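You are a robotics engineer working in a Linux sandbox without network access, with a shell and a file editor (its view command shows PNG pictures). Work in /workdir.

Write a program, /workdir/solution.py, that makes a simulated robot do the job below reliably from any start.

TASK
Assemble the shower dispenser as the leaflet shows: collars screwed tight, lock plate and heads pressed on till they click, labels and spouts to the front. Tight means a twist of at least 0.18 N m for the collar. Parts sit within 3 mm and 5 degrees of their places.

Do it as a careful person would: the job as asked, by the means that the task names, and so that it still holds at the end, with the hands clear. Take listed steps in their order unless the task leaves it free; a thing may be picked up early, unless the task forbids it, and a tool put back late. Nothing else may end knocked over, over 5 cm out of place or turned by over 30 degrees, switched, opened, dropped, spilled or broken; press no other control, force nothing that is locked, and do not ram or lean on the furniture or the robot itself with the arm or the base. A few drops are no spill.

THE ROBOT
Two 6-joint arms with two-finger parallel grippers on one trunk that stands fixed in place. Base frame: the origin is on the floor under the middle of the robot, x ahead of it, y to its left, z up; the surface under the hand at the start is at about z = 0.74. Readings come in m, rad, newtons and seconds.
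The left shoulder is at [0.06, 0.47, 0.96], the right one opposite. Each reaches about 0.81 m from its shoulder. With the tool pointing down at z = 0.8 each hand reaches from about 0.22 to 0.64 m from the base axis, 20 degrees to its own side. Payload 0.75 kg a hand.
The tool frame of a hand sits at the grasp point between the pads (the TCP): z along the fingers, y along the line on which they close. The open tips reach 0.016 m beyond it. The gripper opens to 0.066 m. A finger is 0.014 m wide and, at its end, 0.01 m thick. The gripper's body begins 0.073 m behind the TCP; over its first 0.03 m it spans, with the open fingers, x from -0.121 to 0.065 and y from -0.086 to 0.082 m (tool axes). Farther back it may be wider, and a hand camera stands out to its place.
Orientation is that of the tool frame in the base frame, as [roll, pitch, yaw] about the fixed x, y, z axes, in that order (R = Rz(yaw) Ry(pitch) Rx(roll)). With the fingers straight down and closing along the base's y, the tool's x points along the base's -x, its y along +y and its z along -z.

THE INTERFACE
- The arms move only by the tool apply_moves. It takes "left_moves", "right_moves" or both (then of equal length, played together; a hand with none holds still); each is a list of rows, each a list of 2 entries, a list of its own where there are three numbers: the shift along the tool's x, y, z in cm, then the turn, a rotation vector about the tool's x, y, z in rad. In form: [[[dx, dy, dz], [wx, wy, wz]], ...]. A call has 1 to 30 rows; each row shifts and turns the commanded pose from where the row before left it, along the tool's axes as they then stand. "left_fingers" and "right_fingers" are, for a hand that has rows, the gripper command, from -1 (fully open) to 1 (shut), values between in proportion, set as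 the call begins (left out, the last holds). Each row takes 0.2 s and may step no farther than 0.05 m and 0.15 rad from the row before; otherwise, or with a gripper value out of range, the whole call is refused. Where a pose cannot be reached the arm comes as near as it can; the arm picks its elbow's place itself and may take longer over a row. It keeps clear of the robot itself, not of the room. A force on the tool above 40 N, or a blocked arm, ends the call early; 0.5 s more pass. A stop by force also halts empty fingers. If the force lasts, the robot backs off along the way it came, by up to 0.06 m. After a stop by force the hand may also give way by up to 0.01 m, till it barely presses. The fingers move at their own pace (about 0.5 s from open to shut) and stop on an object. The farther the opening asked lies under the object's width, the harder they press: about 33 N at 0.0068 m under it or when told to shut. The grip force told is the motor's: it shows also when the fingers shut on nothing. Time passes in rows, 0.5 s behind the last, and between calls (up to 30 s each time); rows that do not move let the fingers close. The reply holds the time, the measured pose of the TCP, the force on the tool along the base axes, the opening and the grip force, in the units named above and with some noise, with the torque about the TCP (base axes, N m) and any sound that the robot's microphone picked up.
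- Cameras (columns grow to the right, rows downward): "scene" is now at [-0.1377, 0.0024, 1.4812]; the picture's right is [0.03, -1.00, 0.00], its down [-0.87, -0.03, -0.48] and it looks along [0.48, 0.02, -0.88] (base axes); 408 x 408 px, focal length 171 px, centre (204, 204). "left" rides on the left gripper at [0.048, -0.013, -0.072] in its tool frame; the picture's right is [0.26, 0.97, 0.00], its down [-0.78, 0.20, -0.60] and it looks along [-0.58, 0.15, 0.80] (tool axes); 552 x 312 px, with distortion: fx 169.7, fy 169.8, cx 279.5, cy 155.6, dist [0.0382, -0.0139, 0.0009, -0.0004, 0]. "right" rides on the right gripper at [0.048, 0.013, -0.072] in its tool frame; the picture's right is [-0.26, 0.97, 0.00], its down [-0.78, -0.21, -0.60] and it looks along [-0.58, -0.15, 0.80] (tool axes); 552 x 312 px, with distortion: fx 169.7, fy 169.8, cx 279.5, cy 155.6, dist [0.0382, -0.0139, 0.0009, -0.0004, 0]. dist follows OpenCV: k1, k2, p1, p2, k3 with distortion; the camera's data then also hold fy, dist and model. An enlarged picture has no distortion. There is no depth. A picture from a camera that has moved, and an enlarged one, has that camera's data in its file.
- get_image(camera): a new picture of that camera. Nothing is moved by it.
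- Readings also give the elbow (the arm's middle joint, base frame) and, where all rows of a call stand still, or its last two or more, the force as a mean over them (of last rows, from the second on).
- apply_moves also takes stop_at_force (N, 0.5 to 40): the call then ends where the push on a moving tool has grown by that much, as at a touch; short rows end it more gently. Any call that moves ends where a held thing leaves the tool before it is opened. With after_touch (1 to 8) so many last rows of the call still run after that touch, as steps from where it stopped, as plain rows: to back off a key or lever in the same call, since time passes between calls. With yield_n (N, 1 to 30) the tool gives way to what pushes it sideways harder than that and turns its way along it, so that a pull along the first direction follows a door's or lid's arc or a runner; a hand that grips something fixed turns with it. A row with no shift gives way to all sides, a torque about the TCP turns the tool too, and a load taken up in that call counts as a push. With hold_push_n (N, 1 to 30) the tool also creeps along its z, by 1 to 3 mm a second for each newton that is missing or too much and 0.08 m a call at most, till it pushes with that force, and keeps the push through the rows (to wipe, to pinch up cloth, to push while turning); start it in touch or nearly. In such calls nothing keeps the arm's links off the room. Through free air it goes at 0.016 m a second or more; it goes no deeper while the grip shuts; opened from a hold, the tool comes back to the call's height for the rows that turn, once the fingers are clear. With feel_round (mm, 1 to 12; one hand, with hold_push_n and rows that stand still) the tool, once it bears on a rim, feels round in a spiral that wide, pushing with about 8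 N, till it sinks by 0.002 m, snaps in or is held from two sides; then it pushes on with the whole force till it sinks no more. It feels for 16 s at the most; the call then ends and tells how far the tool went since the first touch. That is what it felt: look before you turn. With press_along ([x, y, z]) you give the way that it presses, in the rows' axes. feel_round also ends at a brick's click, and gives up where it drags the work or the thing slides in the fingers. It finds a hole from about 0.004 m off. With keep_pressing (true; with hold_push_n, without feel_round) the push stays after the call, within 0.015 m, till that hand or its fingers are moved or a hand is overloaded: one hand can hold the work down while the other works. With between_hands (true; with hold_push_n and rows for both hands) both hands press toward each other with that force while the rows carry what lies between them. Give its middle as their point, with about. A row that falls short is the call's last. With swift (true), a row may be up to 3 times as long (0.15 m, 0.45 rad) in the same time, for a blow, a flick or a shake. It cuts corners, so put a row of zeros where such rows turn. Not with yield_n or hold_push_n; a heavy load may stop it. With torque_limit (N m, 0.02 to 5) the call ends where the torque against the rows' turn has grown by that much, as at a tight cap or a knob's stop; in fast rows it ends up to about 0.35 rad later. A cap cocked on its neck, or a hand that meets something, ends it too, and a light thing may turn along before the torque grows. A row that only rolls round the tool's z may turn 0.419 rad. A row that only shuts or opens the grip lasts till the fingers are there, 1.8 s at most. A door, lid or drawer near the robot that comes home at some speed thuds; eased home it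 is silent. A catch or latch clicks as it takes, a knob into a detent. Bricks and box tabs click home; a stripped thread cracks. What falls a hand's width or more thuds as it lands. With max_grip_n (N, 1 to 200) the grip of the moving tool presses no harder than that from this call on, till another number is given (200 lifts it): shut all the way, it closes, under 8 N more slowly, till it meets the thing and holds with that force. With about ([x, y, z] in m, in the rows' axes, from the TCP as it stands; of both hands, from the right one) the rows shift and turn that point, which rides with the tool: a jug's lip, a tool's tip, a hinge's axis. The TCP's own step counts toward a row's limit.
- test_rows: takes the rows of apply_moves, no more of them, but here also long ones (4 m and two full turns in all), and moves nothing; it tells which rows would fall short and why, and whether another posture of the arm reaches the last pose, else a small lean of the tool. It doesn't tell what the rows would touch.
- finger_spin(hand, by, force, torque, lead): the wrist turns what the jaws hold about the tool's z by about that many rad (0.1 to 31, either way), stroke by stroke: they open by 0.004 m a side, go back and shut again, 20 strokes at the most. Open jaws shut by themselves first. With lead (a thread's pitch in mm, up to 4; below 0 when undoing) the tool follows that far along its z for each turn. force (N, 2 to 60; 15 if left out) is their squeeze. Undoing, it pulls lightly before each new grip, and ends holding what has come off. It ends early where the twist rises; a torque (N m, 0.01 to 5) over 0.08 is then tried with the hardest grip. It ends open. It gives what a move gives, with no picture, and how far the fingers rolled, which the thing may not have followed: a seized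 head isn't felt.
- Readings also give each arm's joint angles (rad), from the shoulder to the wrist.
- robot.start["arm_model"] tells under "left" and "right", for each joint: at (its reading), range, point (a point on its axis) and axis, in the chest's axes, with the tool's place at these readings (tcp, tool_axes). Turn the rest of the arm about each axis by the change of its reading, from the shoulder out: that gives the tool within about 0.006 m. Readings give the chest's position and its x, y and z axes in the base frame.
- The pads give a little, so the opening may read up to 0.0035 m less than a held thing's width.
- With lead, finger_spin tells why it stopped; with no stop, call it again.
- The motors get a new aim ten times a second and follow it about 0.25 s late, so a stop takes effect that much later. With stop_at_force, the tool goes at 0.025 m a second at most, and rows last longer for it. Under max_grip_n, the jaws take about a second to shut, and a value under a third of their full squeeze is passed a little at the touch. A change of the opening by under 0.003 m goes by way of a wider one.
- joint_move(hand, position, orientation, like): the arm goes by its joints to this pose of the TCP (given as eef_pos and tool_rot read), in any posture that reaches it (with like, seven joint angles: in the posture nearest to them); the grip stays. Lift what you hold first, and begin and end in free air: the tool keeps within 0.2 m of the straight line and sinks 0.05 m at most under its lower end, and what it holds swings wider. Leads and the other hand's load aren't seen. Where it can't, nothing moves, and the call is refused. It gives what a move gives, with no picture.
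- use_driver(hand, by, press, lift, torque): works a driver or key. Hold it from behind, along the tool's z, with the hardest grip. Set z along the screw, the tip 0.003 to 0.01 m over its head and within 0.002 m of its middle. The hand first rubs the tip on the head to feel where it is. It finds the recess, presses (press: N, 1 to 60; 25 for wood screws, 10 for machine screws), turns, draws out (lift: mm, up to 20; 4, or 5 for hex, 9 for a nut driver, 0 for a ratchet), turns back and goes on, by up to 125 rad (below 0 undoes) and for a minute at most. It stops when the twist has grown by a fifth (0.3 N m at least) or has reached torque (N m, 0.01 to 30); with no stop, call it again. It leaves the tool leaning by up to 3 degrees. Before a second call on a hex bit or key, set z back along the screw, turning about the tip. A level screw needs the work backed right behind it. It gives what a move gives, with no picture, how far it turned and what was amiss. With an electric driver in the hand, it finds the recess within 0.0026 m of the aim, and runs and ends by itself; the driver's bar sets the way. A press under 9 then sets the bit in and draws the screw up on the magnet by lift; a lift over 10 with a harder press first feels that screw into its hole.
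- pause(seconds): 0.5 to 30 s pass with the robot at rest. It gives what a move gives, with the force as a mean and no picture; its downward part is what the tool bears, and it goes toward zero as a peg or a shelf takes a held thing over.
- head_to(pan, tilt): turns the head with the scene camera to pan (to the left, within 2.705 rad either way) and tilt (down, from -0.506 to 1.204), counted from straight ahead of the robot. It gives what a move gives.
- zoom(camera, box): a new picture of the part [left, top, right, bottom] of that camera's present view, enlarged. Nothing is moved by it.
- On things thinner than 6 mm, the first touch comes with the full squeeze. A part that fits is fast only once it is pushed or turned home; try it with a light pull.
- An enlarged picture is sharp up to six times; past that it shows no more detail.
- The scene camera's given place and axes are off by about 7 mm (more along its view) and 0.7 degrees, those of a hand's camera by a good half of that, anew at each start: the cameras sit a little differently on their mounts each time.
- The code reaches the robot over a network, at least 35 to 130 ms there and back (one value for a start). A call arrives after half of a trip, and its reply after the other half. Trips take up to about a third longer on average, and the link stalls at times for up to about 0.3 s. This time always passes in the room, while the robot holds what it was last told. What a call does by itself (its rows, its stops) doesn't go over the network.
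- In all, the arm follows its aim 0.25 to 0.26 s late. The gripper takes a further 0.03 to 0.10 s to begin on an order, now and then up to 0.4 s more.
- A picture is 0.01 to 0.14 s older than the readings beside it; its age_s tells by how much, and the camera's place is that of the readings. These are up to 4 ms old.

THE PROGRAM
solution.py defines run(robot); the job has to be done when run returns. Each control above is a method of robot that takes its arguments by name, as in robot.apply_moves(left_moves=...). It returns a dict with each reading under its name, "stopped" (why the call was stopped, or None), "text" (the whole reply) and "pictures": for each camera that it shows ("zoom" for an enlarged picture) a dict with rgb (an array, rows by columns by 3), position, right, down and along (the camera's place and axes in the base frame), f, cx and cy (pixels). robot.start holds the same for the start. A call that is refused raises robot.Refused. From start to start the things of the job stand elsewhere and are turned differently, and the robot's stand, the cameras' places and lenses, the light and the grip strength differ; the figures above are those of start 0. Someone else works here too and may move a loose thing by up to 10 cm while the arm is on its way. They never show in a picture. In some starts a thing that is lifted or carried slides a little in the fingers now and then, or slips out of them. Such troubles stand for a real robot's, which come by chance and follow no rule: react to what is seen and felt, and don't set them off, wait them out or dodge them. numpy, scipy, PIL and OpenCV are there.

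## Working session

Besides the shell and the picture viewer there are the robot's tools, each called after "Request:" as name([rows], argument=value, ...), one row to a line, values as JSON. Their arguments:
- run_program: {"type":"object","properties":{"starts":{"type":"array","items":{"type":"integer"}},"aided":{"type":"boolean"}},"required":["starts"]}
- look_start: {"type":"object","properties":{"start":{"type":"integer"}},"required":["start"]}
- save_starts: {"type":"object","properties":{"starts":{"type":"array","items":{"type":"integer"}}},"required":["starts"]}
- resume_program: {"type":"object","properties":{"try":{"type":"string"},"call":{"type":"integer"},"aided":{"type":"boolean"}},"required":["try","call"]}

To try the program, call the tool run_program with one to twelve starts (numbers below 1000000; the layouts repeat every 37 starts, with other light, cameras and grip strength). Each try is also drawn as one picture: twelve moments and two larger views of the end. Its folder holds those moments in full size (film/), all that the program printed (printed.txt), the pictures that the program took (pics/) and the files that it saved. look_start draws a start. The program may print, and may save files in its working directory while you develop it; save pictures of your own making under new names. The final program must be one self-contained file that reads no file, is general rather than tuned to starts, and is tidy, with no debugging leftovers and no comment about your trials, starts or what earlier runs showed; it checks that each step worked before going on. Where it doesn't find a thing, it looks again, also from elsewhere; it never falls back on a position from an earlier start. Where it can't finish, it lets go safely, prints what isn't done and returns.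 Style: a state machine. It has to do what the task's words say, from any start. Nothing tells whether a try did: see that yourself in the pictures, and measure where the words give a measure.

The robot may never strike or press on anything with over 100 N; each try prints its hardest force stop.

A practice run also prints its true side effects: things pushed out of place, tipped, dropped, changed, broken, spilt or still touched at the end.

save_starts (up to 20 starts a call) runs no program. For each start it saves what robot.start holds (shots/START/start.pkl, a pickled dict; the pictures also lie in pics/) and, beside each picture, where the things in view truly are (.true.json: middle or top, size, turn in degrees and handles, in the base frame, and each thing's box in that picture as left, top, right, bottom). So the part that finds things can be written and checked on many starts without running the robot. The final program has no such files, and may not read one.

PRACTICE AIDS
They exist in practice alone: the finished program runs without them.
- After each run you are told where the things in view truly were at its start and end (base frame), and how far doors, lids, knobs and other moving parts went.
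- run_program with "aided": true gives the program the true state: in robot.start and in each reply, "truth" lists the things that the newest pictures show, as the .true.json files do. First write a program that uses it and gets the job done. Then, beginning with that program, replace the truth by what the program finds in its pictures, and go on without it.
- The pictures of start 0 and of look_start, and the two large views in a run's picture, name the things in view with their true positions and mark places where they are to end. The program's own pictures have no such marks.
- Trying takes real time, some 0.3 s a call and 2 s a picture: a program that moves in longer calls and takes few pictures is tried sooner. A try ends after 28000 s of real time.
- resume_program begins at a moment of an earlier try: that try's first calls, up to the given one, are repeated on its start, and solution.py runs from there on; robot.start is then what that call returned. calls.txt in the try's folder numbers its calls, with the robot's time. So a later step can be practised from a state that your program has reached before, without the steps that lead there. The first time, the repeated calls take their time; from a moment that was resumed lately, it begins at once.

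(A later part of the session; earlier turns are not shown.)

```bash
cd /workdir && cat src/j_job.py src/dbg.py 2>/dev/null || cat dbg.py
```

```text
# ---------------------------------------------------------------- the state machine

PATIENCE = 450
HEAD_POSES = ((0, 0.9), (0.1, 1.05), (-0.1, 0.75))
PATCHES = np.array(list(product((-70, 90, 250), (-300, -100, 100, 300), (60,)))) * MM


class Job:
    """Each state is a method that does one step, checks it, and gives the next state."""

    def __init__(self, robot):
        self.robot, self.world = robot, World(robot)
        self.troubles = Trouble, ValueError, robot.Refused
        self.move = self.thing = self.seat = self.arm = None
        self.head_turns = self.searches = self.swivels = 0
        self.ready = self.surveyed = self.reviewed = False
        self.unsearched = []

    def run(self):
        """Each step uses up some of the patience, and one that fails ten times as much."""
        state, patience = self.prepare, PATIENCE
        while state:
            try:
                state, patience = state(), patience - 1
            except self.troubles as trouble:
                print('Trouble: %s.' % trouble)
                state, patience = self.recover, patience - 10
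            if state and patience < 0:
                state = self.give_up

    def prepare(self):
        """Takes the hands out of the scene camera's way, and finds the board."""
        for arm in self.world.arms:
            if not arm.parked:
                arm.follow(np.linspace(arm.q, arm.parking, 12)[1:])
        pan, tilt = HEAD_POSES[self.head_turns % len(HEAD_POSES)]
        self.head_turns += 1
        self.robot.head_to(pan=pan, tilt=tilt)
        self.ready = self.world.find_board()
        if not self.ready:
            raise Trouble('the board is not to be seen')
        self.world.find_leaflet()
        return self.survey

    def survey(self):
        park(self.world, self.world.arms)
        self.ready = self.surveyed = self.world.survey()
        if not self.ready:
            raise Trouble('the board has moved')
        return self.choose

    def choose(self):
        """Picks what to do next within the leaflet's first step that is not yet done."""
        world = self.world
        if self.move and self.move.thing.held:
            return self.carry
        self.move = None
        step = next((step for step in world.steps if not all(seat.done for seat in step)), None)
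        if step is None:
            return self.finish if self.reviewed else self.review
        for self.seat in step:
            if self.seat.part and not self.seat.done:
                return self.fasten
        parts = [thing for thing in world.things if not thing.seat and any(seat.takes(thing) for seat in step)]
        for self.thing in parts:
            if not self.thing.found:
                return self.search if self.surveyed else self.survey
            if self.thing.credit < FAIR or world.seat_under(self.thing):
                return self.inspect
        known = [thing for thing in parts if thing.labelled() or len(thing.eyes) > 3]
        self.thing = min(parts, key=lambda thing: len(thing.eyes))
        if known:
            self.move = best_move(world, known, step)
        return self.take if self.move else self.inspect

    def search(self):
        """Looks for a missing part through a hand's camera, patch by patch outward from where it was last."""
        world, thing = self.world, self.thing
        if not self.unsearched:
            self.searches += 1
            if self.searches > 4:
                return self.give_up
            self.unsearched = sorted(PATCHES, key=lambda patch: -length(patch - thing.centre))
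        middle = self.unsearched.pop()
        points = middle + CORNERS * vec(80, 100, 60) * MM
        arm, pose = viewpoint(world, points, shun=thing.eyes)
        if arm:
            bring(world, arm, pose)
            world.find(thing, world.look(arm, points=points * (1, 1, 0.3)), middle * (1, 1, 0), 0.17)
            thing.found, thing.sure = thing.credit > FAIR, False
            thing.eyes.append(arm.camera.pose[:3, 3])
        if thing.found:
            self.unsearched, thing.eyes = [], []
            return self.inspect
        if self.unsearched:
            return self.search
        park(world, world.arms)
        return self.prepare

    def inspect(self):
        """Takes a close look at a part, from a new side; at a bottle, from one where its label may be."""
        world, thing = self.world, self.thing
        if len(thing.eyes) > 7:
            return self.give_up
        sides = [] if thing.labelled() else [(thing.pose @ spin(Z, k * np.pi / 2))[:3, :3] @ -X for k in np.flatnonzero(thing.faces >= 0)]
        arm, pose = viewpoint(world, carry(thing.pose, thing.kind.core), sides, shun=thing.eyes)
        thing.eyes.append(thing.centre if arm is None else (pose @ arm.camera.local)[:3, 3])
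        if arm is None:
            thing.found = self.surveyed = False
            return self.choose
        bring(world, arm, pose)
        self.arm = arm
        return self.check

    def check(self):
        """Looks at a part from where the hand is, and counts it as in a seat if it is."""
        world, thing = self.world, self.thing
        if not examine(world, self.arm, thing):
            self.surveyed = False
        seat = thing.found and thing.labelled() and world.seat_under(thing)
        if seat:
            seat.fill(thing)
            if not seat.rest:
                seat.confirm()
        elif self.move and isinstance(self.move.seat, Seat):
            raise Trouble('the %s has not stayed in its place' % thing.name)
        return self.choose

    def take(self):
        self.arm, self.thing, self.surveyed = self.move.arm, self.move.thing, False
        if not grasp(self.world, self.move):
            return self.choose
        pick_up(self.world, self.move)
        self.thing.eyes = []
        return self.carry

    def carry(self):
        """Brings the held part over its seat, or over a free spot where that has failed again and again."""
        move = self.move
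        if move.failures > 1:
            move.seat, move.turn = spot_for(self.world, move), np.eye(4)
        deliver(self.world, move)
        return self.put_in if isinstance(move.seat, Seat) else self.set_down

    def put_in(self):
        move, clicks = self.move, self.arm.clicks
        insert(self.world, move)
        if move.thing.kind is HEAD and (self.arm.clicks > clicks or self.arm.press(MOST_FORCE)):
            move.thing.fast = True
        let_go(self.world, move)
        if not move.thing.fast:
            return self.check
        examine(self.world, self.arm, move.thing)
        return self.choose

    def set_down(self):
        sink(self.move)
        let_go(self.world, self.move)
        return self.check

    def fasten(self):
        """Screws a collar tight, or presses the plate or a head home."""
        world, seat, thing = self.world, self.seat, self.seat.part
        if not thing.fast and thing.kind is COLLAR:
            tighten(world, seat, self.arm)
        elif not thing.fast:
            press_home(world, seat)
        if not thing.fast:
            if not seat.holds(thing) or thing.credit < 0.3:
                seat.empty()
            raise Trouble('the %s is not fast' % seat.name)
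        if thing.kind is HEAD and abs(seat.yaw()) > 3 * DEG and self.swivels < 6:
            return self.straighten
        if thing.kind is HEAD and self.reviewed and not thing.level and thing.presses < 5:
            return self.level
        seat.confirm()
        return self.choose

    def straighten(self):
        self.swivels += 1
        swivel(self.world, self.seat)
        return self.fasten

    def level(self):
        press_home(self.world, self.seat)
        return self.fasten

    def review(self):
        """Goes over the heads once more, as the work on its neighbours may have tilted or turned one."""
        for seat in self.world.steps[-1]:
            seat.done, seat.part.level, seat.part.doubt = False, False, spread(0.7, 0.7, 0.7, 1, 1, 4)
        self.reviewed = True
        return self.choose

    def recover(self):
        if self.move:
            self.move.blame()
        for arm in self.world.arms:
            withdraw(self.world, arm)
        return self.survey if self.ready else self.prepare

    def finish(self):
        park(self.world, self.world.arms)
        print('The dispenser is assembled.')

    def give_up(self):
        """Sets down what is held, takes the hands away and tells what is left to do."""
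        world, move = self.world, self.move
        try:
            for arm in world.arms:
                withdraw(world, arm)
            if move and move.thing.held:
                move.seat, move.turn = spot_for(world, move), np.eye(4)
                bring(world, move.arm, move.placing(move.seat.stations[0, 0]))
                sink(move)
                let_go(world, move)
            park(world, world.arms)
        except self.troubles as trouble:
            print('Trouble: %s.' % trouble)
        print('Not done: %s.' % ', '.join(seat.name for seat in world.seats if not seat.done))


def run(robot):
    Job(robot).run()
# ================================================================ DEV HARNESS
import pickle, time, os, traceback
np.set_printoptions(precision=1, suppress=True, linewidth=200)
U = np.repeat([1e3, 1 / DEG], 3)
class Dbg: last = None; n = 0; calls = 0; truth = {}; B = None; f = None; looks = []; t = 0; cpu = time.process_time(); PICS = True
def log(*a):
    if Dbg.f is None: Dbg.f = open('log.txt', 'w')
    print('[%d %.0fs]' % (Dbg.calls, Dbg.t), *a, file=Dbg.f, flush=True)
def draw(view, bodies, blockers=None, scale=2, gamma=0.7, apart=3, im=None, color=(255, 0, 0)):
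    if im is None: im = cv2.resize((255 * (view.rgb / 255.) ** gamma).astype(np.uint8), None, fx=scale, fy=scale, interpolation=cv2.INTER_CUBIC)
    if not bodies: return im
    t = Trace(view, bodies, bodies if blockers is None else blockers, apart)
    if t.count:
        t.project()
        for u, v in (t.uv + 0.5) * scale - 0.5: cv2.circle(im, (int(round(u * 16)), int(round(v * 16))), 12, color, -1, cv2.LINE_AA, 4)
    return im
NAME = {'green': 'shampoo bottle', 'blue': 'conditioner bottle', 'orange': 'body wash bottle'}
TRUE = {'pump': 'pump', 'collar': 'collar', 'head': 'pump head', 'plate': 'lock plate'}
def versus(th):
    if Dbg.B is None: return ''
    c = [t for t in Dbg.truth if t['name'] == (NAME[th.colour] if th.kind is BOTTLE else TRUE[th.kind.name])]
    if not c: return ''
    tr = min(c, key=lambda t: length(th.centre + Dbg.B - t['centre']))
    return 'TRUE c%s yaw %s tilt %s err %s' % ((tr['centre'] - Dbg.B) * 1e3, wrap(tr['yaw'] + 90, 360), tr['tilt'], (th.centre + Dbg.B - tr['centre']) * 1e3)
def show(th): return '%s cr %.2f c%s yaw %.1f lean %.1f %s' % (th.name, th.credit, th.centre * 1e3, heading(th.pose) / DEG, lean(th.pose) / DEG, versus(th))
class Spy:
    def __init__(self, robot):
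        self.robot, self.start, self.Refused = robot, robot.start, robot.Refused; self.note(robot.start)
    def note(self, r):
        Dbg.t = r.get('time', Dbg.t)
        if r.get('truth'):
            Dbg.truth = r['truth']
            for t in r['truth']:
                if t['name'] == 'dispenser bracket':
                    B = vec(*t['centre'][:2], .75)
                    if Dbg.B is None: Dbg.B = B
                    elif Dbg.last != (t['centre'], t['yaw']): log('BRACKET', (B - Dbg.B) * 1e3, t['yaw'] + 90)
                    Dbg.last = t['centre'], t['yaw']
    def __getattr__(self, name):
        def call(**k):
            r = getattr(self.robot, name)(**k); Dbg.calls += 1; self.note(r)
            if name not in ('get_image', 'zoom'):
                h = k.get('hand') or ('left' if 'left_moves' in k else 'right')
                extra = [l for l in r['text'].split('\n') if not l.startswith(('left_', 'right_', 'time', 'chest', 'head pan', 'Done', 'truth', 'left joints', 'right joints'))]
                log('   ', name, h[0], len(k.get(h + '_moves', ())), {a: b for a, b in k.items() if 'moves' not in a and a != 'hand'} or '', 'F', np.array(r[h + '_ft_force']), 'M %.2f' % -(Rotation.from_euler('xyz', r[h + '_tool_rot']).as_matrix()[:, 2] @ r[h + '_moment']), 'w %.1f g %.0f' % (r[h + '_width'] * 1e3, r[h + '_grip_force']), r['stopped'] or '', ' | '.join(extra)[:600])
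            return r
        return call
def frames(w): return [w.arms[0].tool, w.arms[1].tool, w.bracket] + w.things
def seats(w): return w.seats
def snapshot(w): return dict(things=[(t.name, t.found, t.sure, None if t.seat is None else seats(w).index(t.seat), t.local.copy(), None if t.parent is None else frames(w).index(t.parent), t.credit, t.doubt, t.faces.copy()) for t in w.things], done=[s.done for s in seats(w)], shelf=w.shelf.local, bracket=(w.bracket.local, w.bracket.doubt), leaflet=w.leaflet.local, scene=w.scene_camera.local, mats=dict(w.mats),
    arms=[dict(q=a.q, told=a.told, mount=a.mount, cam=a.camera.local, width=a.width, tool=a.tool.local, drift=dict(a.drift.__dict__), slack=a.aim - a.q, calibrated=a.calibrated) for a in w.arms])
def restore(w, s, live=True):
    for t, (_, t.found, t.sure, seat, t.local, p, t.credit, t.doubt, t.faces) in zip(w.things, s['things']):
        t.parent = None if p is None else frames(w)[p]
        if 'done' in s and seat is not None: t.seat = seats(w)[seat]; t.seat.part = t; t.seat.done = s['done'][seat]
    w.shelf.local, w.leaflet.local, w.scene_camera.local, w.mats = s['shelf'], s['leaflet'], s['scene'], s['mats']
    if 'bracket' in s: w.bracket.local, w.bracket.doubt = s['bracket']
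    for a, d in zip(w.arms, s['arms']):
        a.mount, a.camera.local, a.calibrated = d['mount'], d['cam'], d['calibrated']; a.drift.__dict__.update(d['drift'])
        a.locate(a.told if live else d['told']); a.aim = a.q + d['slack']
        if not live:
            a.width = d['width']; a.tool.local = d['tool']
            for f, k in zip(a.fingers, (-1, 1)): f.local = shift(y=k * a.width / 2)
_view = View.__init__
def view_init(self, picture, camera): _view(self, picture, camera); self.picture = picture
View.__init__ = view_init
_look = World.look
def look(self, arm, focus=(), points=None, **k):
    before = snapshot(self); guess = arm.pose(); taken = []; failed = True
    _pic = self.picture
    def picture(*a, **k): taken.append(_pic(*a, **k)); return taken[-1]
    self.picture = picture
    try:
        views = _look(self, arm, focus, points, **k); failed = False
        return views
    finally:
        del self.picture
        Dbg.n += 1; bl = self.bodies() + arm.fingers
        log('LOOK', Dbg.n, arm.side, 'FAILED' if failed else '', 'tool', arm.pose()[:3, 3] * 1e3, 'moved', offset(guess, arm.pose()) * U, 'board %.2f %d' % support(taken[:1], [self.board, self.bracket], bl), 'br', (offset(np.eye(4), self.bracket.local) * U)[[0, 1, 5]])
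        for t in focus: log('      ', show(t), 'inhand %s' % (np.r_[t.local[:3, 3] * 1e3, t.local[:3, 2] / DEG],) if t.held else '')
        pickle.dump(dict(before=before, after=snapshot(self), side=arm.side, focus=[self.things.index(t) for t in focus], points=points, pics=[v.picture for v in taken], truth=Dbg.truth, B=Dbg.B, call=Dbg.calls, k=k), open('L%03d.pkl' % Dbg.n, 'wb'))
World.look = look
_relocate = relocate
def relocate(mover, *a):
    p = mover.local; r = _relocate(mover, *a)
    if r: log('  RELOCATED', getattr(mover, 'name', 'bracket'), offset(p, mover.local) * U)
    return r
_survey = World.survey
def survey(self, *a, **k):
    r = _survey(self, *a, **k); log('SURVEY')
    for t in self.things:
        if not t.seat and (not t.sure or t.kind is BOTTLE): log('      ', t.found, t.sure, show(t), t.faces if t.kind is BOTTLE else '')
    return r
World.survey = survey
_settle = Arm.settle
def settle(self, goal, point=(0, 0, 0), *a, **k):
    m0 = np.r_[self.miss(goal, point)] * U; r = _settle(self, goal, point, *a, **k); log('  settle', r, m0, '->', np.r_[self.miss(goal, point)] * U); return r
Arm.settle = settle
_glide = Arm.glide
def glide(self, goal, *a, **k):
    m0 = np.r_[self.miss(goal)] * U; r = _glide(self, goal, *a, **k); log('  glide', r, m0, '->', np.r_[self.miss(goal)] * U); return r
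Arm.glide = glide
_travel = travel
def travel(world, arm, q, *a, **k):
    _travel(world, arm, q, *a, **k); log('  arrived', arm.side, offset(arm.pose(), arm.pose(q)) * U)
def checkpoint(w, name, **more): pickle.dump(dict(snapshot(w), B=Dbg.B, **more), open('C%03d_%s.pkl' % (Dbg.calls, name), 'wb')); log('CHECKPOINT', name)
def showmove(m):
    T = m.taking(); P = m.seat.pose @ m.turn @ m.grasp
    log('MOVE cost %.2f' % m.cost, m.arm.side, m.thing.name, getattr(m.seat, 'name', 'STAGE'), 'from', T[:3, 3] * 1e3, 'z', T[:3, 2], 'x', T[:3, 0], 'to', P[:3, 3] * 1e3, 'z', P[:3, 2], 'x', P[:3, 0], 'w', m.width * 1e3)
def resume(robot, run, name):
    import glob
    f = sorted(glob.glob('/workdir/runs/%s*/C*%s.pkl' % (run, name)))[-1]; s = pickle.load(open(f, 'rb')); Dbg.calls = int(os.path.basename(f)[1:4]); Dbg.B = s.get('B', Dbg.B)
    if 'arm_model' not in robot.start or 'left' not in robot.start.get('pictures', {}):
        st = pickle.load(open('/workdir/shots/0/start.pkl', 'rb')); robot.start = dict(st, **{k: v for k, v in robot.start.items() if k != 'pictures'})
    w = World(robot); restore(w, s); return w, s
def _state(name):
    f = getattr(Job, name)
    def g(self):
        if name != 'choose': log('STATE', name, self.thing.name if self.thing and name not in ('take', 'fasten') else '')
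        if name == 'take': showmove(self.move)
        try: return f(self)
        except Exception as e:
            log('TROUBLE', repr(e), '' if isinstance(e, Trouble) else traceback.format_exc()); raise
        finally:
            if name in ('check', 'fasten') and (name == 'check' or self.seat.part):
                for s in self.world.seats:
                    if s.part is (self.thing if name == 'check' else self.seat.part) and s.part: log('MISFIT', s.name, s.done, np.array(s.misfit(s.part)) * [1e3, 1e3, 57.3])
    setattr(Job, name, g)
for _n in 'prepare survey choose search inspect check take carry put_in set_down fasten straighten level review recover finish give_up'.split(): _state(_n)
_press = Arm.press
def press(self, *a, **k):
    _follow = self.follow; rec = [(self.q, self.aim, self.reply[self.side + '_ft_force'], self.reply[self.side + '_moment'])]; p0 = self.pose()
    def follow(*a, **k):
        r = _follow(*a, **k); rec.append((self.q, self.aim, self.reply[self.side + '_ft_force'], self.reply[self.side + '_moment']))
        log('  press', offset(p0, self.pose()) * U, 'F', np.array(rec[-1][2]), 'clicks', self.clicks); return r
    self.follow = follow
    try: return _press(self, *a, **k)
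    finally: del self.follow; pickle.dump(rec, open('P%04d.pkl' % Dbg.calls, 'wb'))
Arm.press = press
def dev_run(robot, edit=None, limit=8):
    global PATIENCE
    PATIENCE = 110 + 14 * limit; t0 = time.time()
    try:
        job = Job(Spy(robot))
        if edit: edit(job)
        job.run()
    except Exception:
        log(traceback.format_exc()); print(traceback.format_exc()[-700:])
    log('END real %.0f cpu %.0f' % (time.time() - t0, time.process_time() - Dbg.cpu))
```

```bash
cd /workdir && cat src/h_plan.py
```

```text
# ---------------------------------------------------------------- where there is room for a hand, and ways to get there


def hand_points():
    """Points on the gripper's skin (mm), each with the way it moves as the fingers open."""
    rows = []
    for z, side in product((16, 9, 1, -9, -21, -34, -53, -73), (-1, 1)):
        half, thick = (np.interp(z, (-75, -34, 16), sizes) for sizes in ((30, 16.7, 6.5), (50, 22, 8)))
        rows += [(x, side * y, z, side) for x, y in ((-half, 1), (half, 1), (-half, thick), (0, thick), (half, thick))]
    bulk = [*product((-38, -13, 13, 38), np.linspace(-86, 86, 9), (-73,)),
            *product((-38, 38), np.linspace(-86, 86, 5), (-100, -125)), *product((0,), (-86, 86), (-100, -125)),
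            *product((45, 65), (-30, 0, 30), (-65, -90)), *product((-62, -83, -104, -125), (-22, 22), (-92,)),
            *product((-125,), (-22, 22), (-120, -148, -175)), *(around(45, (-150, -185, -220, -245), 8) / MM)]
    table = np.array(rows + [(*point, 0) for point in bulk])
    return table[:, :3] * MM, table[:, 3]


HAND_POINTS, HAND_SIDES = hand_points()
NEVER = 1e3


def tightness(gaps, least, ample):
    """Nothing where the smallest gap is ample (mm), 1 where it is the least allowed, and beyond that NEVER."""
    lack = (ample - gaps.min(-1) / MM) / (ample - least)
    return np.where(lack > 1, NEVER, np.maximum(lack, 0) ** 2)


class Room:
    """The solids that stand in the way."""

    def __init__(self, bodies):
        self.solids = []
        for body in bodies:
            pose, pad = body.pose, 0 if getattr(body, 'sure', True) else 5 * MM
            for solid in body.shape.solids:
                corners, normals = carry(pose, solid.corners), solid.planes[:, :3] @ pose[:3, :3].T
                if corners[:, 2].max() > 1 * MM:
                    planes = np.c_[normals, solid.planes[:, 3] - normals @ pose[:3, 3] - pad].astype(np.float32)
                    self.solids.append((corners.min(0), corners.max(0), planes))

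    def gaps(self, P, most=35 * MM, lenience=1):
        """How far each point is from the solids and from the ground, where the gap counts so many times."""
        flat = np.ascontiguousarray(P.reshape(-1, 3).T, np.float32)
        gaps = np.minimum((flat[2] - ground(flat.T)) * lenience, most)
        for low, high, planes in self.solids:
            near = np.flatnonzero((flat[1] > low[1] - most) & (flat[1] < high[1] + most) & (flat[2] < high[2] + most))
            near = near[np.abs(flat[0, near] - (low[0] + high[0]) / 2) < (high[0] - low[0]) / 2 + most]
            gaps[near] = np.minimum(gaps[near], (planes[:, :3] @ flat[:, near] + planes[:, 3:]).max(0))
        return gaps.reshape(P.shape[:-1])

    def hand_gaps(self, arm, tools, q, widths, lenience=1):
        """The gaps at the fingers, and at the rest of the hand and the forearm."""
        finger = HAND_SIDES != 0
        local = HAND_POINTS[finger] + np.multiply.outer(np.multiply.outer(widths, HAND_SIDES[finger] / 2), Y)
        elbow, wrist = np.moveaxis(carry(arm.mount, forward(q)[1][:, 2:4]), 1, 0)
        forearm = elbow[:, None] + np.linspace(0, 1, 7)[:, None] * (wrist - elbow)[:, None]
        return (self.gaps(carry(tools, local), lenience=lenience),
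                np.c_[self.gaps(carry(tools, HAND_POINTS[~finger])), self.gaps(forearm, 80 * MM) - 45 * MM])

    def strain(self, arm, tools, widths):
        """What speaks against each of many poses of the tool: its reach, its tilt and how close things are."""
        shape, tools = tools.shape[:-2], tools.reshape(-1, 4, 4)
        widths = np.broadcast_to(widths, shape).ravel()
        costs, tilt = np.full(len(tools), NEVER), np.pi - lean(tools)
        hopeful = np.flatnonzero((tilt < 100 * DEG) & (backward(inv(arm.mount) @ tools)[1] > -0.2))
        for chunk in np.array_split(hopeful, len(hopeful) // 3000 + 1):
            q, play = arm.posture(tools[chunk], 1)
            chunk, q, play = chunk[play > 0.1], q[play > 0.1], play[play > 0.1]
            fingers, bulk = self.hand_gaps(arm, tools[chunk], q, widths[chunk], 3)
            costs[chunk] = (np.maximum((0.5 - play) / 0.35, 0) ** 2 + (tilt[chunk] / (55 * DEG)) ** 2
                            + 1.5 * tightness(fingers, 1.5, 9) + 1.5 * tightness(bulk, 6, 28))
        return costs.reshape(shape)

    def route(self, arm, goal, load=None):
        """Postures that lead to a goal posture over all that is in the way, or None."""
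        def raised(q, height, pull):
            pose = arm.pose(q)
            inward = unit((arm.mount[:3, 3] - pose[:3, 3]) * (1, 1, 0))
            q, play = arm.posture(frame(p=max(height - pose[2, 3], 0) * Z + pull * inward) @ pose, 1)
            return q if play > 0.02 else None

        def gaps_along(path):
            tools = arm.pose(path)
            parts = list(self.hand_gaps(arm, tools, path, np.full(len(path), arm.width)))
            if load is not None:
                parts.append(self.gaps(carry(tools @ load.local, load.kind.skin)))
            return np.min([part.min(1) for part in parts], 0)

        best, least = None, NEVER
        ends = gaps_along(np.array([arm.q, goal]))
        for height, pull in product((0, 0.12, 0.16, 0.2, 0.24, 0.29, 0.35, 0.42), (0, 0.04, 0.1)):
            vias = [raised(q, height, pull) for q in (arm.q, goal)]
            if any(via is None for via in vias):
                continue
            knots, path = [arm.q, *vias, goal], []
            for a, b in zip(knots, knots[1:]):
                n = int(np.abs(b - a) @ vec(0.6, 0.6, 0.45, 0.2, 0.25, 0.12) / 0.015) + 1
                path.append(a + (b - a) * np.arange(1, n + 1)[:, None] / n)
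            path = np.vstack(path)
            gaps, place = gaps_along(path), arm.pose(path)[:, :3, 3]
            aside = [length(place[:, :2] - place[k, :2]) + 0.1 * np.abs(place[:, 2] - place[k, 2]) for k in (0, -1)]
            aside[0] += 0.1 * np.abs(path - arm.q)[:, 3:].max(1)
            aside[1] += 0.1 * np.abs(path - goal)[:, 3:].max(1)
            wanted = np.minimum(np.minimum(ends[0] + 0.5 * aside[0], ends[1] + 0.5 * aside[1]), 30 * MM)
            cost = 0.02 * len(path) + 2 * pull + 400 * max(0, (wanted - gaps).max())
            if gaps.min() > min(*ends, 8 * MM) - 2 * MM and cost < least:
                best, least = path, cost
        return best


# ---------------------------------------------------------------- grasps, and moves from grasp to release


class Grasps:
    """The ways to hold a kind of part, and how far behind them the hand starts (mm). A part that looks the same
    after a turn has twins of each."""

    def __init__(self, twins, back):
        self.twins, self.back = spin(Z, np.arange(twins) * 2 * np.pi / twins), back * MM
        self.taken, self.held = np.zeros((2, 0, 4, 4))
        self.widths, self.openings, self.costs, self.risks = np.zeros((4, 0))

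    def add(self, width, yaws, point, tilts, depth, cost, skews=((0, 0),), rights=False, risk=0):
        """Pinches of a width (mm) for each turn about the part's z, at a point in the turned axes, for each tilt about
        the closing line; the point lies at a depth beyond the TCP. A skew turns the closing line about x and z, and
        the part either stays so or rights itself between the pads. The risk counts where it is put in its seat so."""
        for yaw, tilt, (about_x, about_z) in product(yaws, tilts, skews):
            pinch, skew = spin(Z, yaw * DEG) @ shift(*vec(*point) * MM), vec(about_x, 0, about_z) * DEG
            tool = frame(DOWN) @ spin(Y, tilt * DEG) @ shift(z=-depth * MM)
            taken = pinch @ frame(turn(skew)) @ tool
            self.taken, self.held = np.vstack([self.taken, [taken]]), np.vstack([self.held, [pinch @ tool if rights else taken]])
            self.widths, self.costs = np.r_[self.widths, width * MM], np.r_[self.costs, cost + 5 * length(skew)]
            self.risks = np.r_[self.risks, risk]
        self.openings = np.minimum(self.widths + 17 * MM, OPEN)


def fan(most, step):
    return np.arange(-most, most + 1, step)


def list_grasps():
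    quarters = (0, 90, 180, 270)
    grasps = BOTTLE.grasps = Grasps(1, 60)
    grasps.add(50, quarters, (0, 0, 70), fan(90, 10), 0, 0)
    grasps.add(50, quarters, (0, 0, 48), fan(110, 10), 3, 0.5)
    grasps.add(23.8, range(0, 360, 45), (0, 0, 102), fan(60, 20), 7, 1.4)
    for side, level in product((-1, 1), (16, 36, 58, 78)):
        grasps.add(50, quarters, (14 * side, 0, level), side * np.arange(84, 133, 6), 8, 1.5, product(fan(12, 12), repeat=2), True)
    grasps = PUMP.grasps = Grasps(24, 45)
    grasps.add(12, (0,), (0, 0, 13), fan(90, 10), 8, 0)
    grasps = COLLAR.grasps = Grasps(24, 45)
    grasps.add(32, (0,), (0, 0, 11), (0,), 8, 0)
    grasps.add(32, (0,), (0, 0, 11), fan(90, 10), 8, 0.4)
    grasps = PLATE.grasps = Grasps(2, 45)
    for place in (-108, -96, -64, -32, 0, 32, 64, 96, 108):
        cost = abs(place) / 80
        grasps.add(46, (90,), (place, 0, 2.5), fan(50, 10), 10, cost)
        grasps.add(46, (90,), (place, 0, 2.5), (0,), 14.4, cost + 1)
        grasps.add(46, (90,), (place, 0, 2.5), fan(45, 5), 9, cost + 1.5, product((-9, 9), (0,)))
    grasps = HEAD.grasps = Grasps(1, 45)
    for yaw, risk in ((180, 0), (0, 3)):
        grasps.add(24.5, (yaw,), (0, 0, 15), fan(70, 10), 7, 0, risk=risk)
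        for aside in (14, 28):
            grasps.add(24.5, (yaw - aside, yaw + aside), (0, 0, 15), fan(40, 10), 7, aside / 50, risk=risk)
    for side, depth in product((-1, 1), (8, 11)):
        grasps.add(52, (90 * side,), (0, 14 * side, 16), fan(130, 10), depth, depth / 8, product((0,), fan(9, 9)), risk=6)


list_grasps()


def ways_out(room, arm, tools, openings, back):
    """For poses of the tool, the best of three shifts that take the open fingers off a part, along the fingers or
    more upward, and its cost."""
    y, z = tools[:, :3, 1], tools[:, :3, 2]
    costs, shifts = np.full(len(tools), NEVER), -back * z
    for share in (0, 0.5, 1):
        k = np.flatnonzero(costs > 3)
        way = back * unit(share * unit(Z - y[k] * y[k, 2:]) - (1 - share) * z[k])
        cost = share + np.max([room.strain(arm, frame(p=part * way) @ tools[k], openings[k]) for part in (0.3, 0.6, 1)], 0)
        turned = backward(inv(arm.mount) @ frame(p=way) @ tools[k])[0] - backward(inv(arm.mount) @ tools[k])[0]
        better = (cost < costs[k]) & (np.abs(turned).max(-1, initial=0) < 1.0)
        costs[k[better]], shifts[k[better]] = cost[better], way[better]
    return costs, shifts


def holding(room, arm, kind, poses, rises, ways):
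    """For each pose of a part and each of some ways (grasp, width, opening) to hold it: the cost of coming to it or
    leaving it, open-handed and, laden, through some heights above it; and the twin that makes it least."""
    tools = poses[:, None, None] @ kind.grasps.twins[:, None] @ ways[0]
    widths, openings = (np.broadcast_to(way, tools.shape[:-2]) for way in ways[1:])
    costs = room.strain(arm, tools, openings)
    for rise in rises:
        live = costs < NEVER
        costs[live] = np.maximum(costs[live], room.strain(arm, shift(z=rise) @ tools[live], widths[live]))
    live = costs < NEVER
    costs[live] = np.maximum(costs[live], ways_out(room, arm, tools[live], openings[live], kind.grasps.back)[0])
    return costs.min(1), costs.argmin(1)


class Spot:
    """A place to set a part down on the way."""

    on, rest = None, 3 * MM

    def __init__(self, pose, rise=25 * MM):
        self.pose, self.stations = pose, np.array([(rise, 0)])


class Move:
    """One part taken by one arm with one grasp to its seat, or to a spot where it is taken afresh."""

    def __init__(self, cost, arm, thing, seat, grasp, taken, placed):
        grasps = thing.kind.grasps
        self.cost, self.arm, self.thing, self.seat = cost, arm, thing, seat
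        self.grasp, self.turn = grasps.twins[taken] @ grasps.taken[grasp], grasps.twins[placed] @ inv(grasps.twins[taken])
        self.righting = inv(grasps.held[grasp]) @ grasps.taken[grasp]
        self.width, self.opening = grasps.widths[grasp], grasps.openings[grasp]
        self.alike = length(offset(grasps.taken, grasps.taken[grasp]) * vec(20, 20, 20, 1, 1, 1)) < 0.4
        self.failures, self.outward, self.origin = 0, Z, None

    def blame(self):
        """Makes this arm, and grasps like this one, less likely to be chosen for the part again."""
        self.failures += 1
        self.thing.mishaps[self.arm] = self.thing.mishaps.get(self.arm, 0) + 0.3 + 0.7 * self.alike

    def taking(self, short=0.0):
        """The tool's pose at the grip, or short of it by so much."""
        return frame(p=short * self.outward) @ self.thing.pose @ self.grasp

    def has_room(self, world):
        return Room(world.bodies(but=self.thing)).strain(self.arm, self.taking(), self.opening) < NEVER

    def find_way_out(self, world, tool):
        room, back = Room(world.bodies(but=self.thing)), self.thing.kind.grasps.back
        self.outward = ways_out(room, self.arm, tool[None], vec(self.opening), back)[1][0] / back

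    def placing(self, height):
        return shift(z=height) @ self.seat.pose @ self.turn @ inv(self.thing.local)

    def height(self):
        return self.thing.pose[2, 3] - self.seat.pose[2, 3]


def rise_from(room, thing):
    """How far a part has to be lifted straight up to come free."""
    rises = np.arange(20, 111, 10) * MM
    free = room.gaps(carry(shift(z=rises) @ thing.pose, thing.kind.skin)).min(1) > 2 * MM
    return rises[free.argmax()] + 10 * MM


def resting_places(world, room, kind, count):
    """Poses in which a part can be set down, at roomy spots of the board: by turns near to both arms and to one."""
    spots = np.array([(x, y, 0) for x in range(-60, 171, 10) for y in range(-340, 341, 10)]) * MM
    space = room.gaps(spots[:, None] + np.outer((5, 30, 60, 90), Z) * MM, 60 * MM + kind.radius / 2, 100).min(1)
    reaches = np.sort([length((spots - arm.mount[:3, 3])[:, :2]) for arm in world.arms], 0)
    space[(space < 30 * MM) | (spots[:, 0] < BOARD[0] * MM + min(kind.radius, 50 * MM) - 5 * MM)] = -1
    chosen = []
    for k in range(count):
        chosen.append(spots[(space - 0.4 * np.maximum(reaches[k % 2] - 0.48, 0)).argmax()])
        space[length(spots - chosen[-1]) < 50 * MM] = -1
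    poses = frame(p=np.array(chosen))[:, None, None] @ spin(Z, np.arange(0, 360, 20) * DEG)[:, None] @ kind.stands
    poses = kind.grounded((poses @ shift(*-kind.middle)).reshape(-1, 4, 4))
    return poses[room.gaps(carry(poses, kind.skin) + 2 * MM * Z, lenience=100).min(1) > 12 * MM]


def spot_for(world, move):
    """The handiest spot for a part as it is held, or else the place that it was taken from."""
    room, tool = Room(world.bodies(but=move.thing)), inv(move.thing.local)
    poses = resting_places(world, room, move.thing.kind, 12)
    costs = sum(room.strain(move.arm, shift(z=height) @ poses @ tool, move.opening) for height in (Spot.rest, 25 * MM, 50 * MM))
    return Spot(poses[costs.argmin()]) if costs.min(initial=NEVER) < NEVER else move.origin


class Options:
    """The moves that are open for one part: what it costs each arm to take it with each of the promising grasps."""

    def __init__(self, world, thing):
        self.world, self.thing, self.kind, self.room = world, thing, thing.kind, Room(world.bodies(but=thing))
        grasps = self.kind.grasps
        taking, twins = self.costs(thing.pose[None], [rise_from(self.room, thing)], (grasps.taken, grasps.widths, grasps.openings))
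        taking += grasps.costs + [[thing.mishaps.get(arm, 0) + 0 * grasps.costs] for arm in world.arms]
        self.which = np.union1d(np.flatnonzero(grasps.costs < 1.45), np.argsort(taking.min((0, 1)))[:40])
        self.taking, self.twins = taking[..., self.which], twins[..., self.which]
        self.ways = grasps.held[self.which], grasps.widths[self.which], grasps.openings[self.which]

    def costs(self, poses, rises, ways):
        """Costs and twins by arm, pose and grasp."""
        return map(np.array, zip(*[holding(self.room, arm, self.kind, poses, rises, ways) for arm in self.world.arms]))

    def landing(self, seat):
        costs, turns = self.costs((shift(z=seat.rest) @ seat.pose)[None], [3 * MM, seat.stations[0, 0] - seat.rest], self.ways)
        return costs + self.kind.grasps.risks[self.which], turns

    def cheapest(self, costs, turns, seat_at):
        a, s, g = np.unravel_index(costs.argmin(), costs.shape)
        return Move(costs[a, s, g], self.world.arms[a], self.thing, seat_at(s), self.which[g], self.twins[a, 0, g], turns[a, s, g])

    def direct(self, seat):
        placing, turns = self.landing(seat)
        return self.cheapest(self.taking + placing + NEVER * (not self.thing.labelled()), turns, lambda _: seat)

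    def staged(self, seat):
        """The first of the cheapest two or three moves that take the part to a seat by way of free spots."""
        stages = resting_places(self.world, self.room, self.kind, 6)
        if not len(stages) or self.taking.min() >= NEVER:
            return self.direct(seat)
        staying, turns = self.costs(shift(z=Spot.rest) @ stages, [30 * MM], self.ways)
        onward = self.landing(seat)[0]
        for _ in range(2):
            left = (staying + onward + self.kind.grasps.costs[self.which]).min((0, 2))[:, None] + 2.5
            onward = np.minimum(onward, (staying + left).min(1, keepdims=True))
        return self.cheapest(self.taking + staying + left, turns, lambda s: Spot(stages[s]))


def best_move(world, things, seats):
    """Shares the parts out to the seats so that all the moves are easy, and gives the easiest of them, or None."""
    options = {thing: Options(world, thing) for thing in things}
    moves = {(thing, seat): options[thing].direct(seat) for thing in things for seat in seats if seat.takes(thing)}
    shares = [list(zip(things, order)) for order in permutations(seats, len(things))]
    share = min((share for share in shares if all(pair in moves for pair in share)),
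                key=lambda share: sum(min(moves[pair].cost, 7) for pair in share))
    choices = [moves[pair] for pair in share]
    for thing, seat in share:
        if min(move.cost for move in choices) > 5.5:
            choices.append(options[thing].staged(seat))
    move = min(choices, key=lambda move: move.cost)
    return move if move.cost < NEVER else None


def viewpoint(world, points, sides=(), cone=50 * DEG, shun=()):
    """An arm and a pose of its tool from which its camera sees the points well: if given, from within a cone round
    one of some sides, and not from near some places."""
    room, middle, options = Room(world.bodies()), points.mean(0), []
    blockers = [body for body in world.bodies() if body.shape.outside(carry(inv(body.pose), middle)) > 3 * MM]
    for arm in world.arms:
        n = 30000
        turns = spin(Z, RANDOM.uniform(-np.pi, np.pi, n)) @ frame(turn(RANDOM.normal(0, (0.15, 0.35, 0), (n, 3))) @ DOWN)
        tools = frame(p=middle) @ turns @ shift(RANDOM.uniform(0.02, 0.16, n), 0, -RANDOM.uniform(0.04, 0.22, n))
        eyes = (tools @ arm.camera.local)[:, :3, 3]
        aslant = np.arccos((unit(eyes - middle) @ np.transpose(sides)).max(1)) if len(sides) else np.zeros(n)
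        costs = 10 * np.maximum(aslant - cone, 0)
        some = np.argsort(costs, kind='stable')[:2500]
        tools, eyes, costs = tools[some], eyes[some], costs[some]
        costs += room.strain(arm, tools, OPEN) + 4 * length(eyes - middle)
        costs += 0.2 * np.abs(arm.posture(tools, 1)[0] - arm.q).sum(1)
        costs += 0.8 * any(not other.parked for other in world.arms if other is not arm)
        for eye in shun:
            costs += 3 * np.exp(-(length(eyes - eye) / 0.08) ** 2)
        for k in np.argsort(costs)[:40]:
            if costs[k] < NEVER:
                fingers = [Body(finger.shape, tools[k] @ finger.local, blur=4 * MM) for finger in arm.fingers]
                hidden = np.mean(ranges(blockers + fingers, eyes[k], unit(points - eyes[k])) < length(points - eyes[k]))
                gaps = room.hand_gaps(arm, tools[k][None], arm.posture(tools[k][None])[0], vec(OPEN))[0]
                options.append((costs[k] + 6 * hidden + tightness(gaps[0], 12, 30), arm, tools[k]))
    cost, arm, tool = min(options, key=lambda option: option[0], default=(NEVER, None, None))
    return (arm, tool) if cost < NEVER else (None, None)
```

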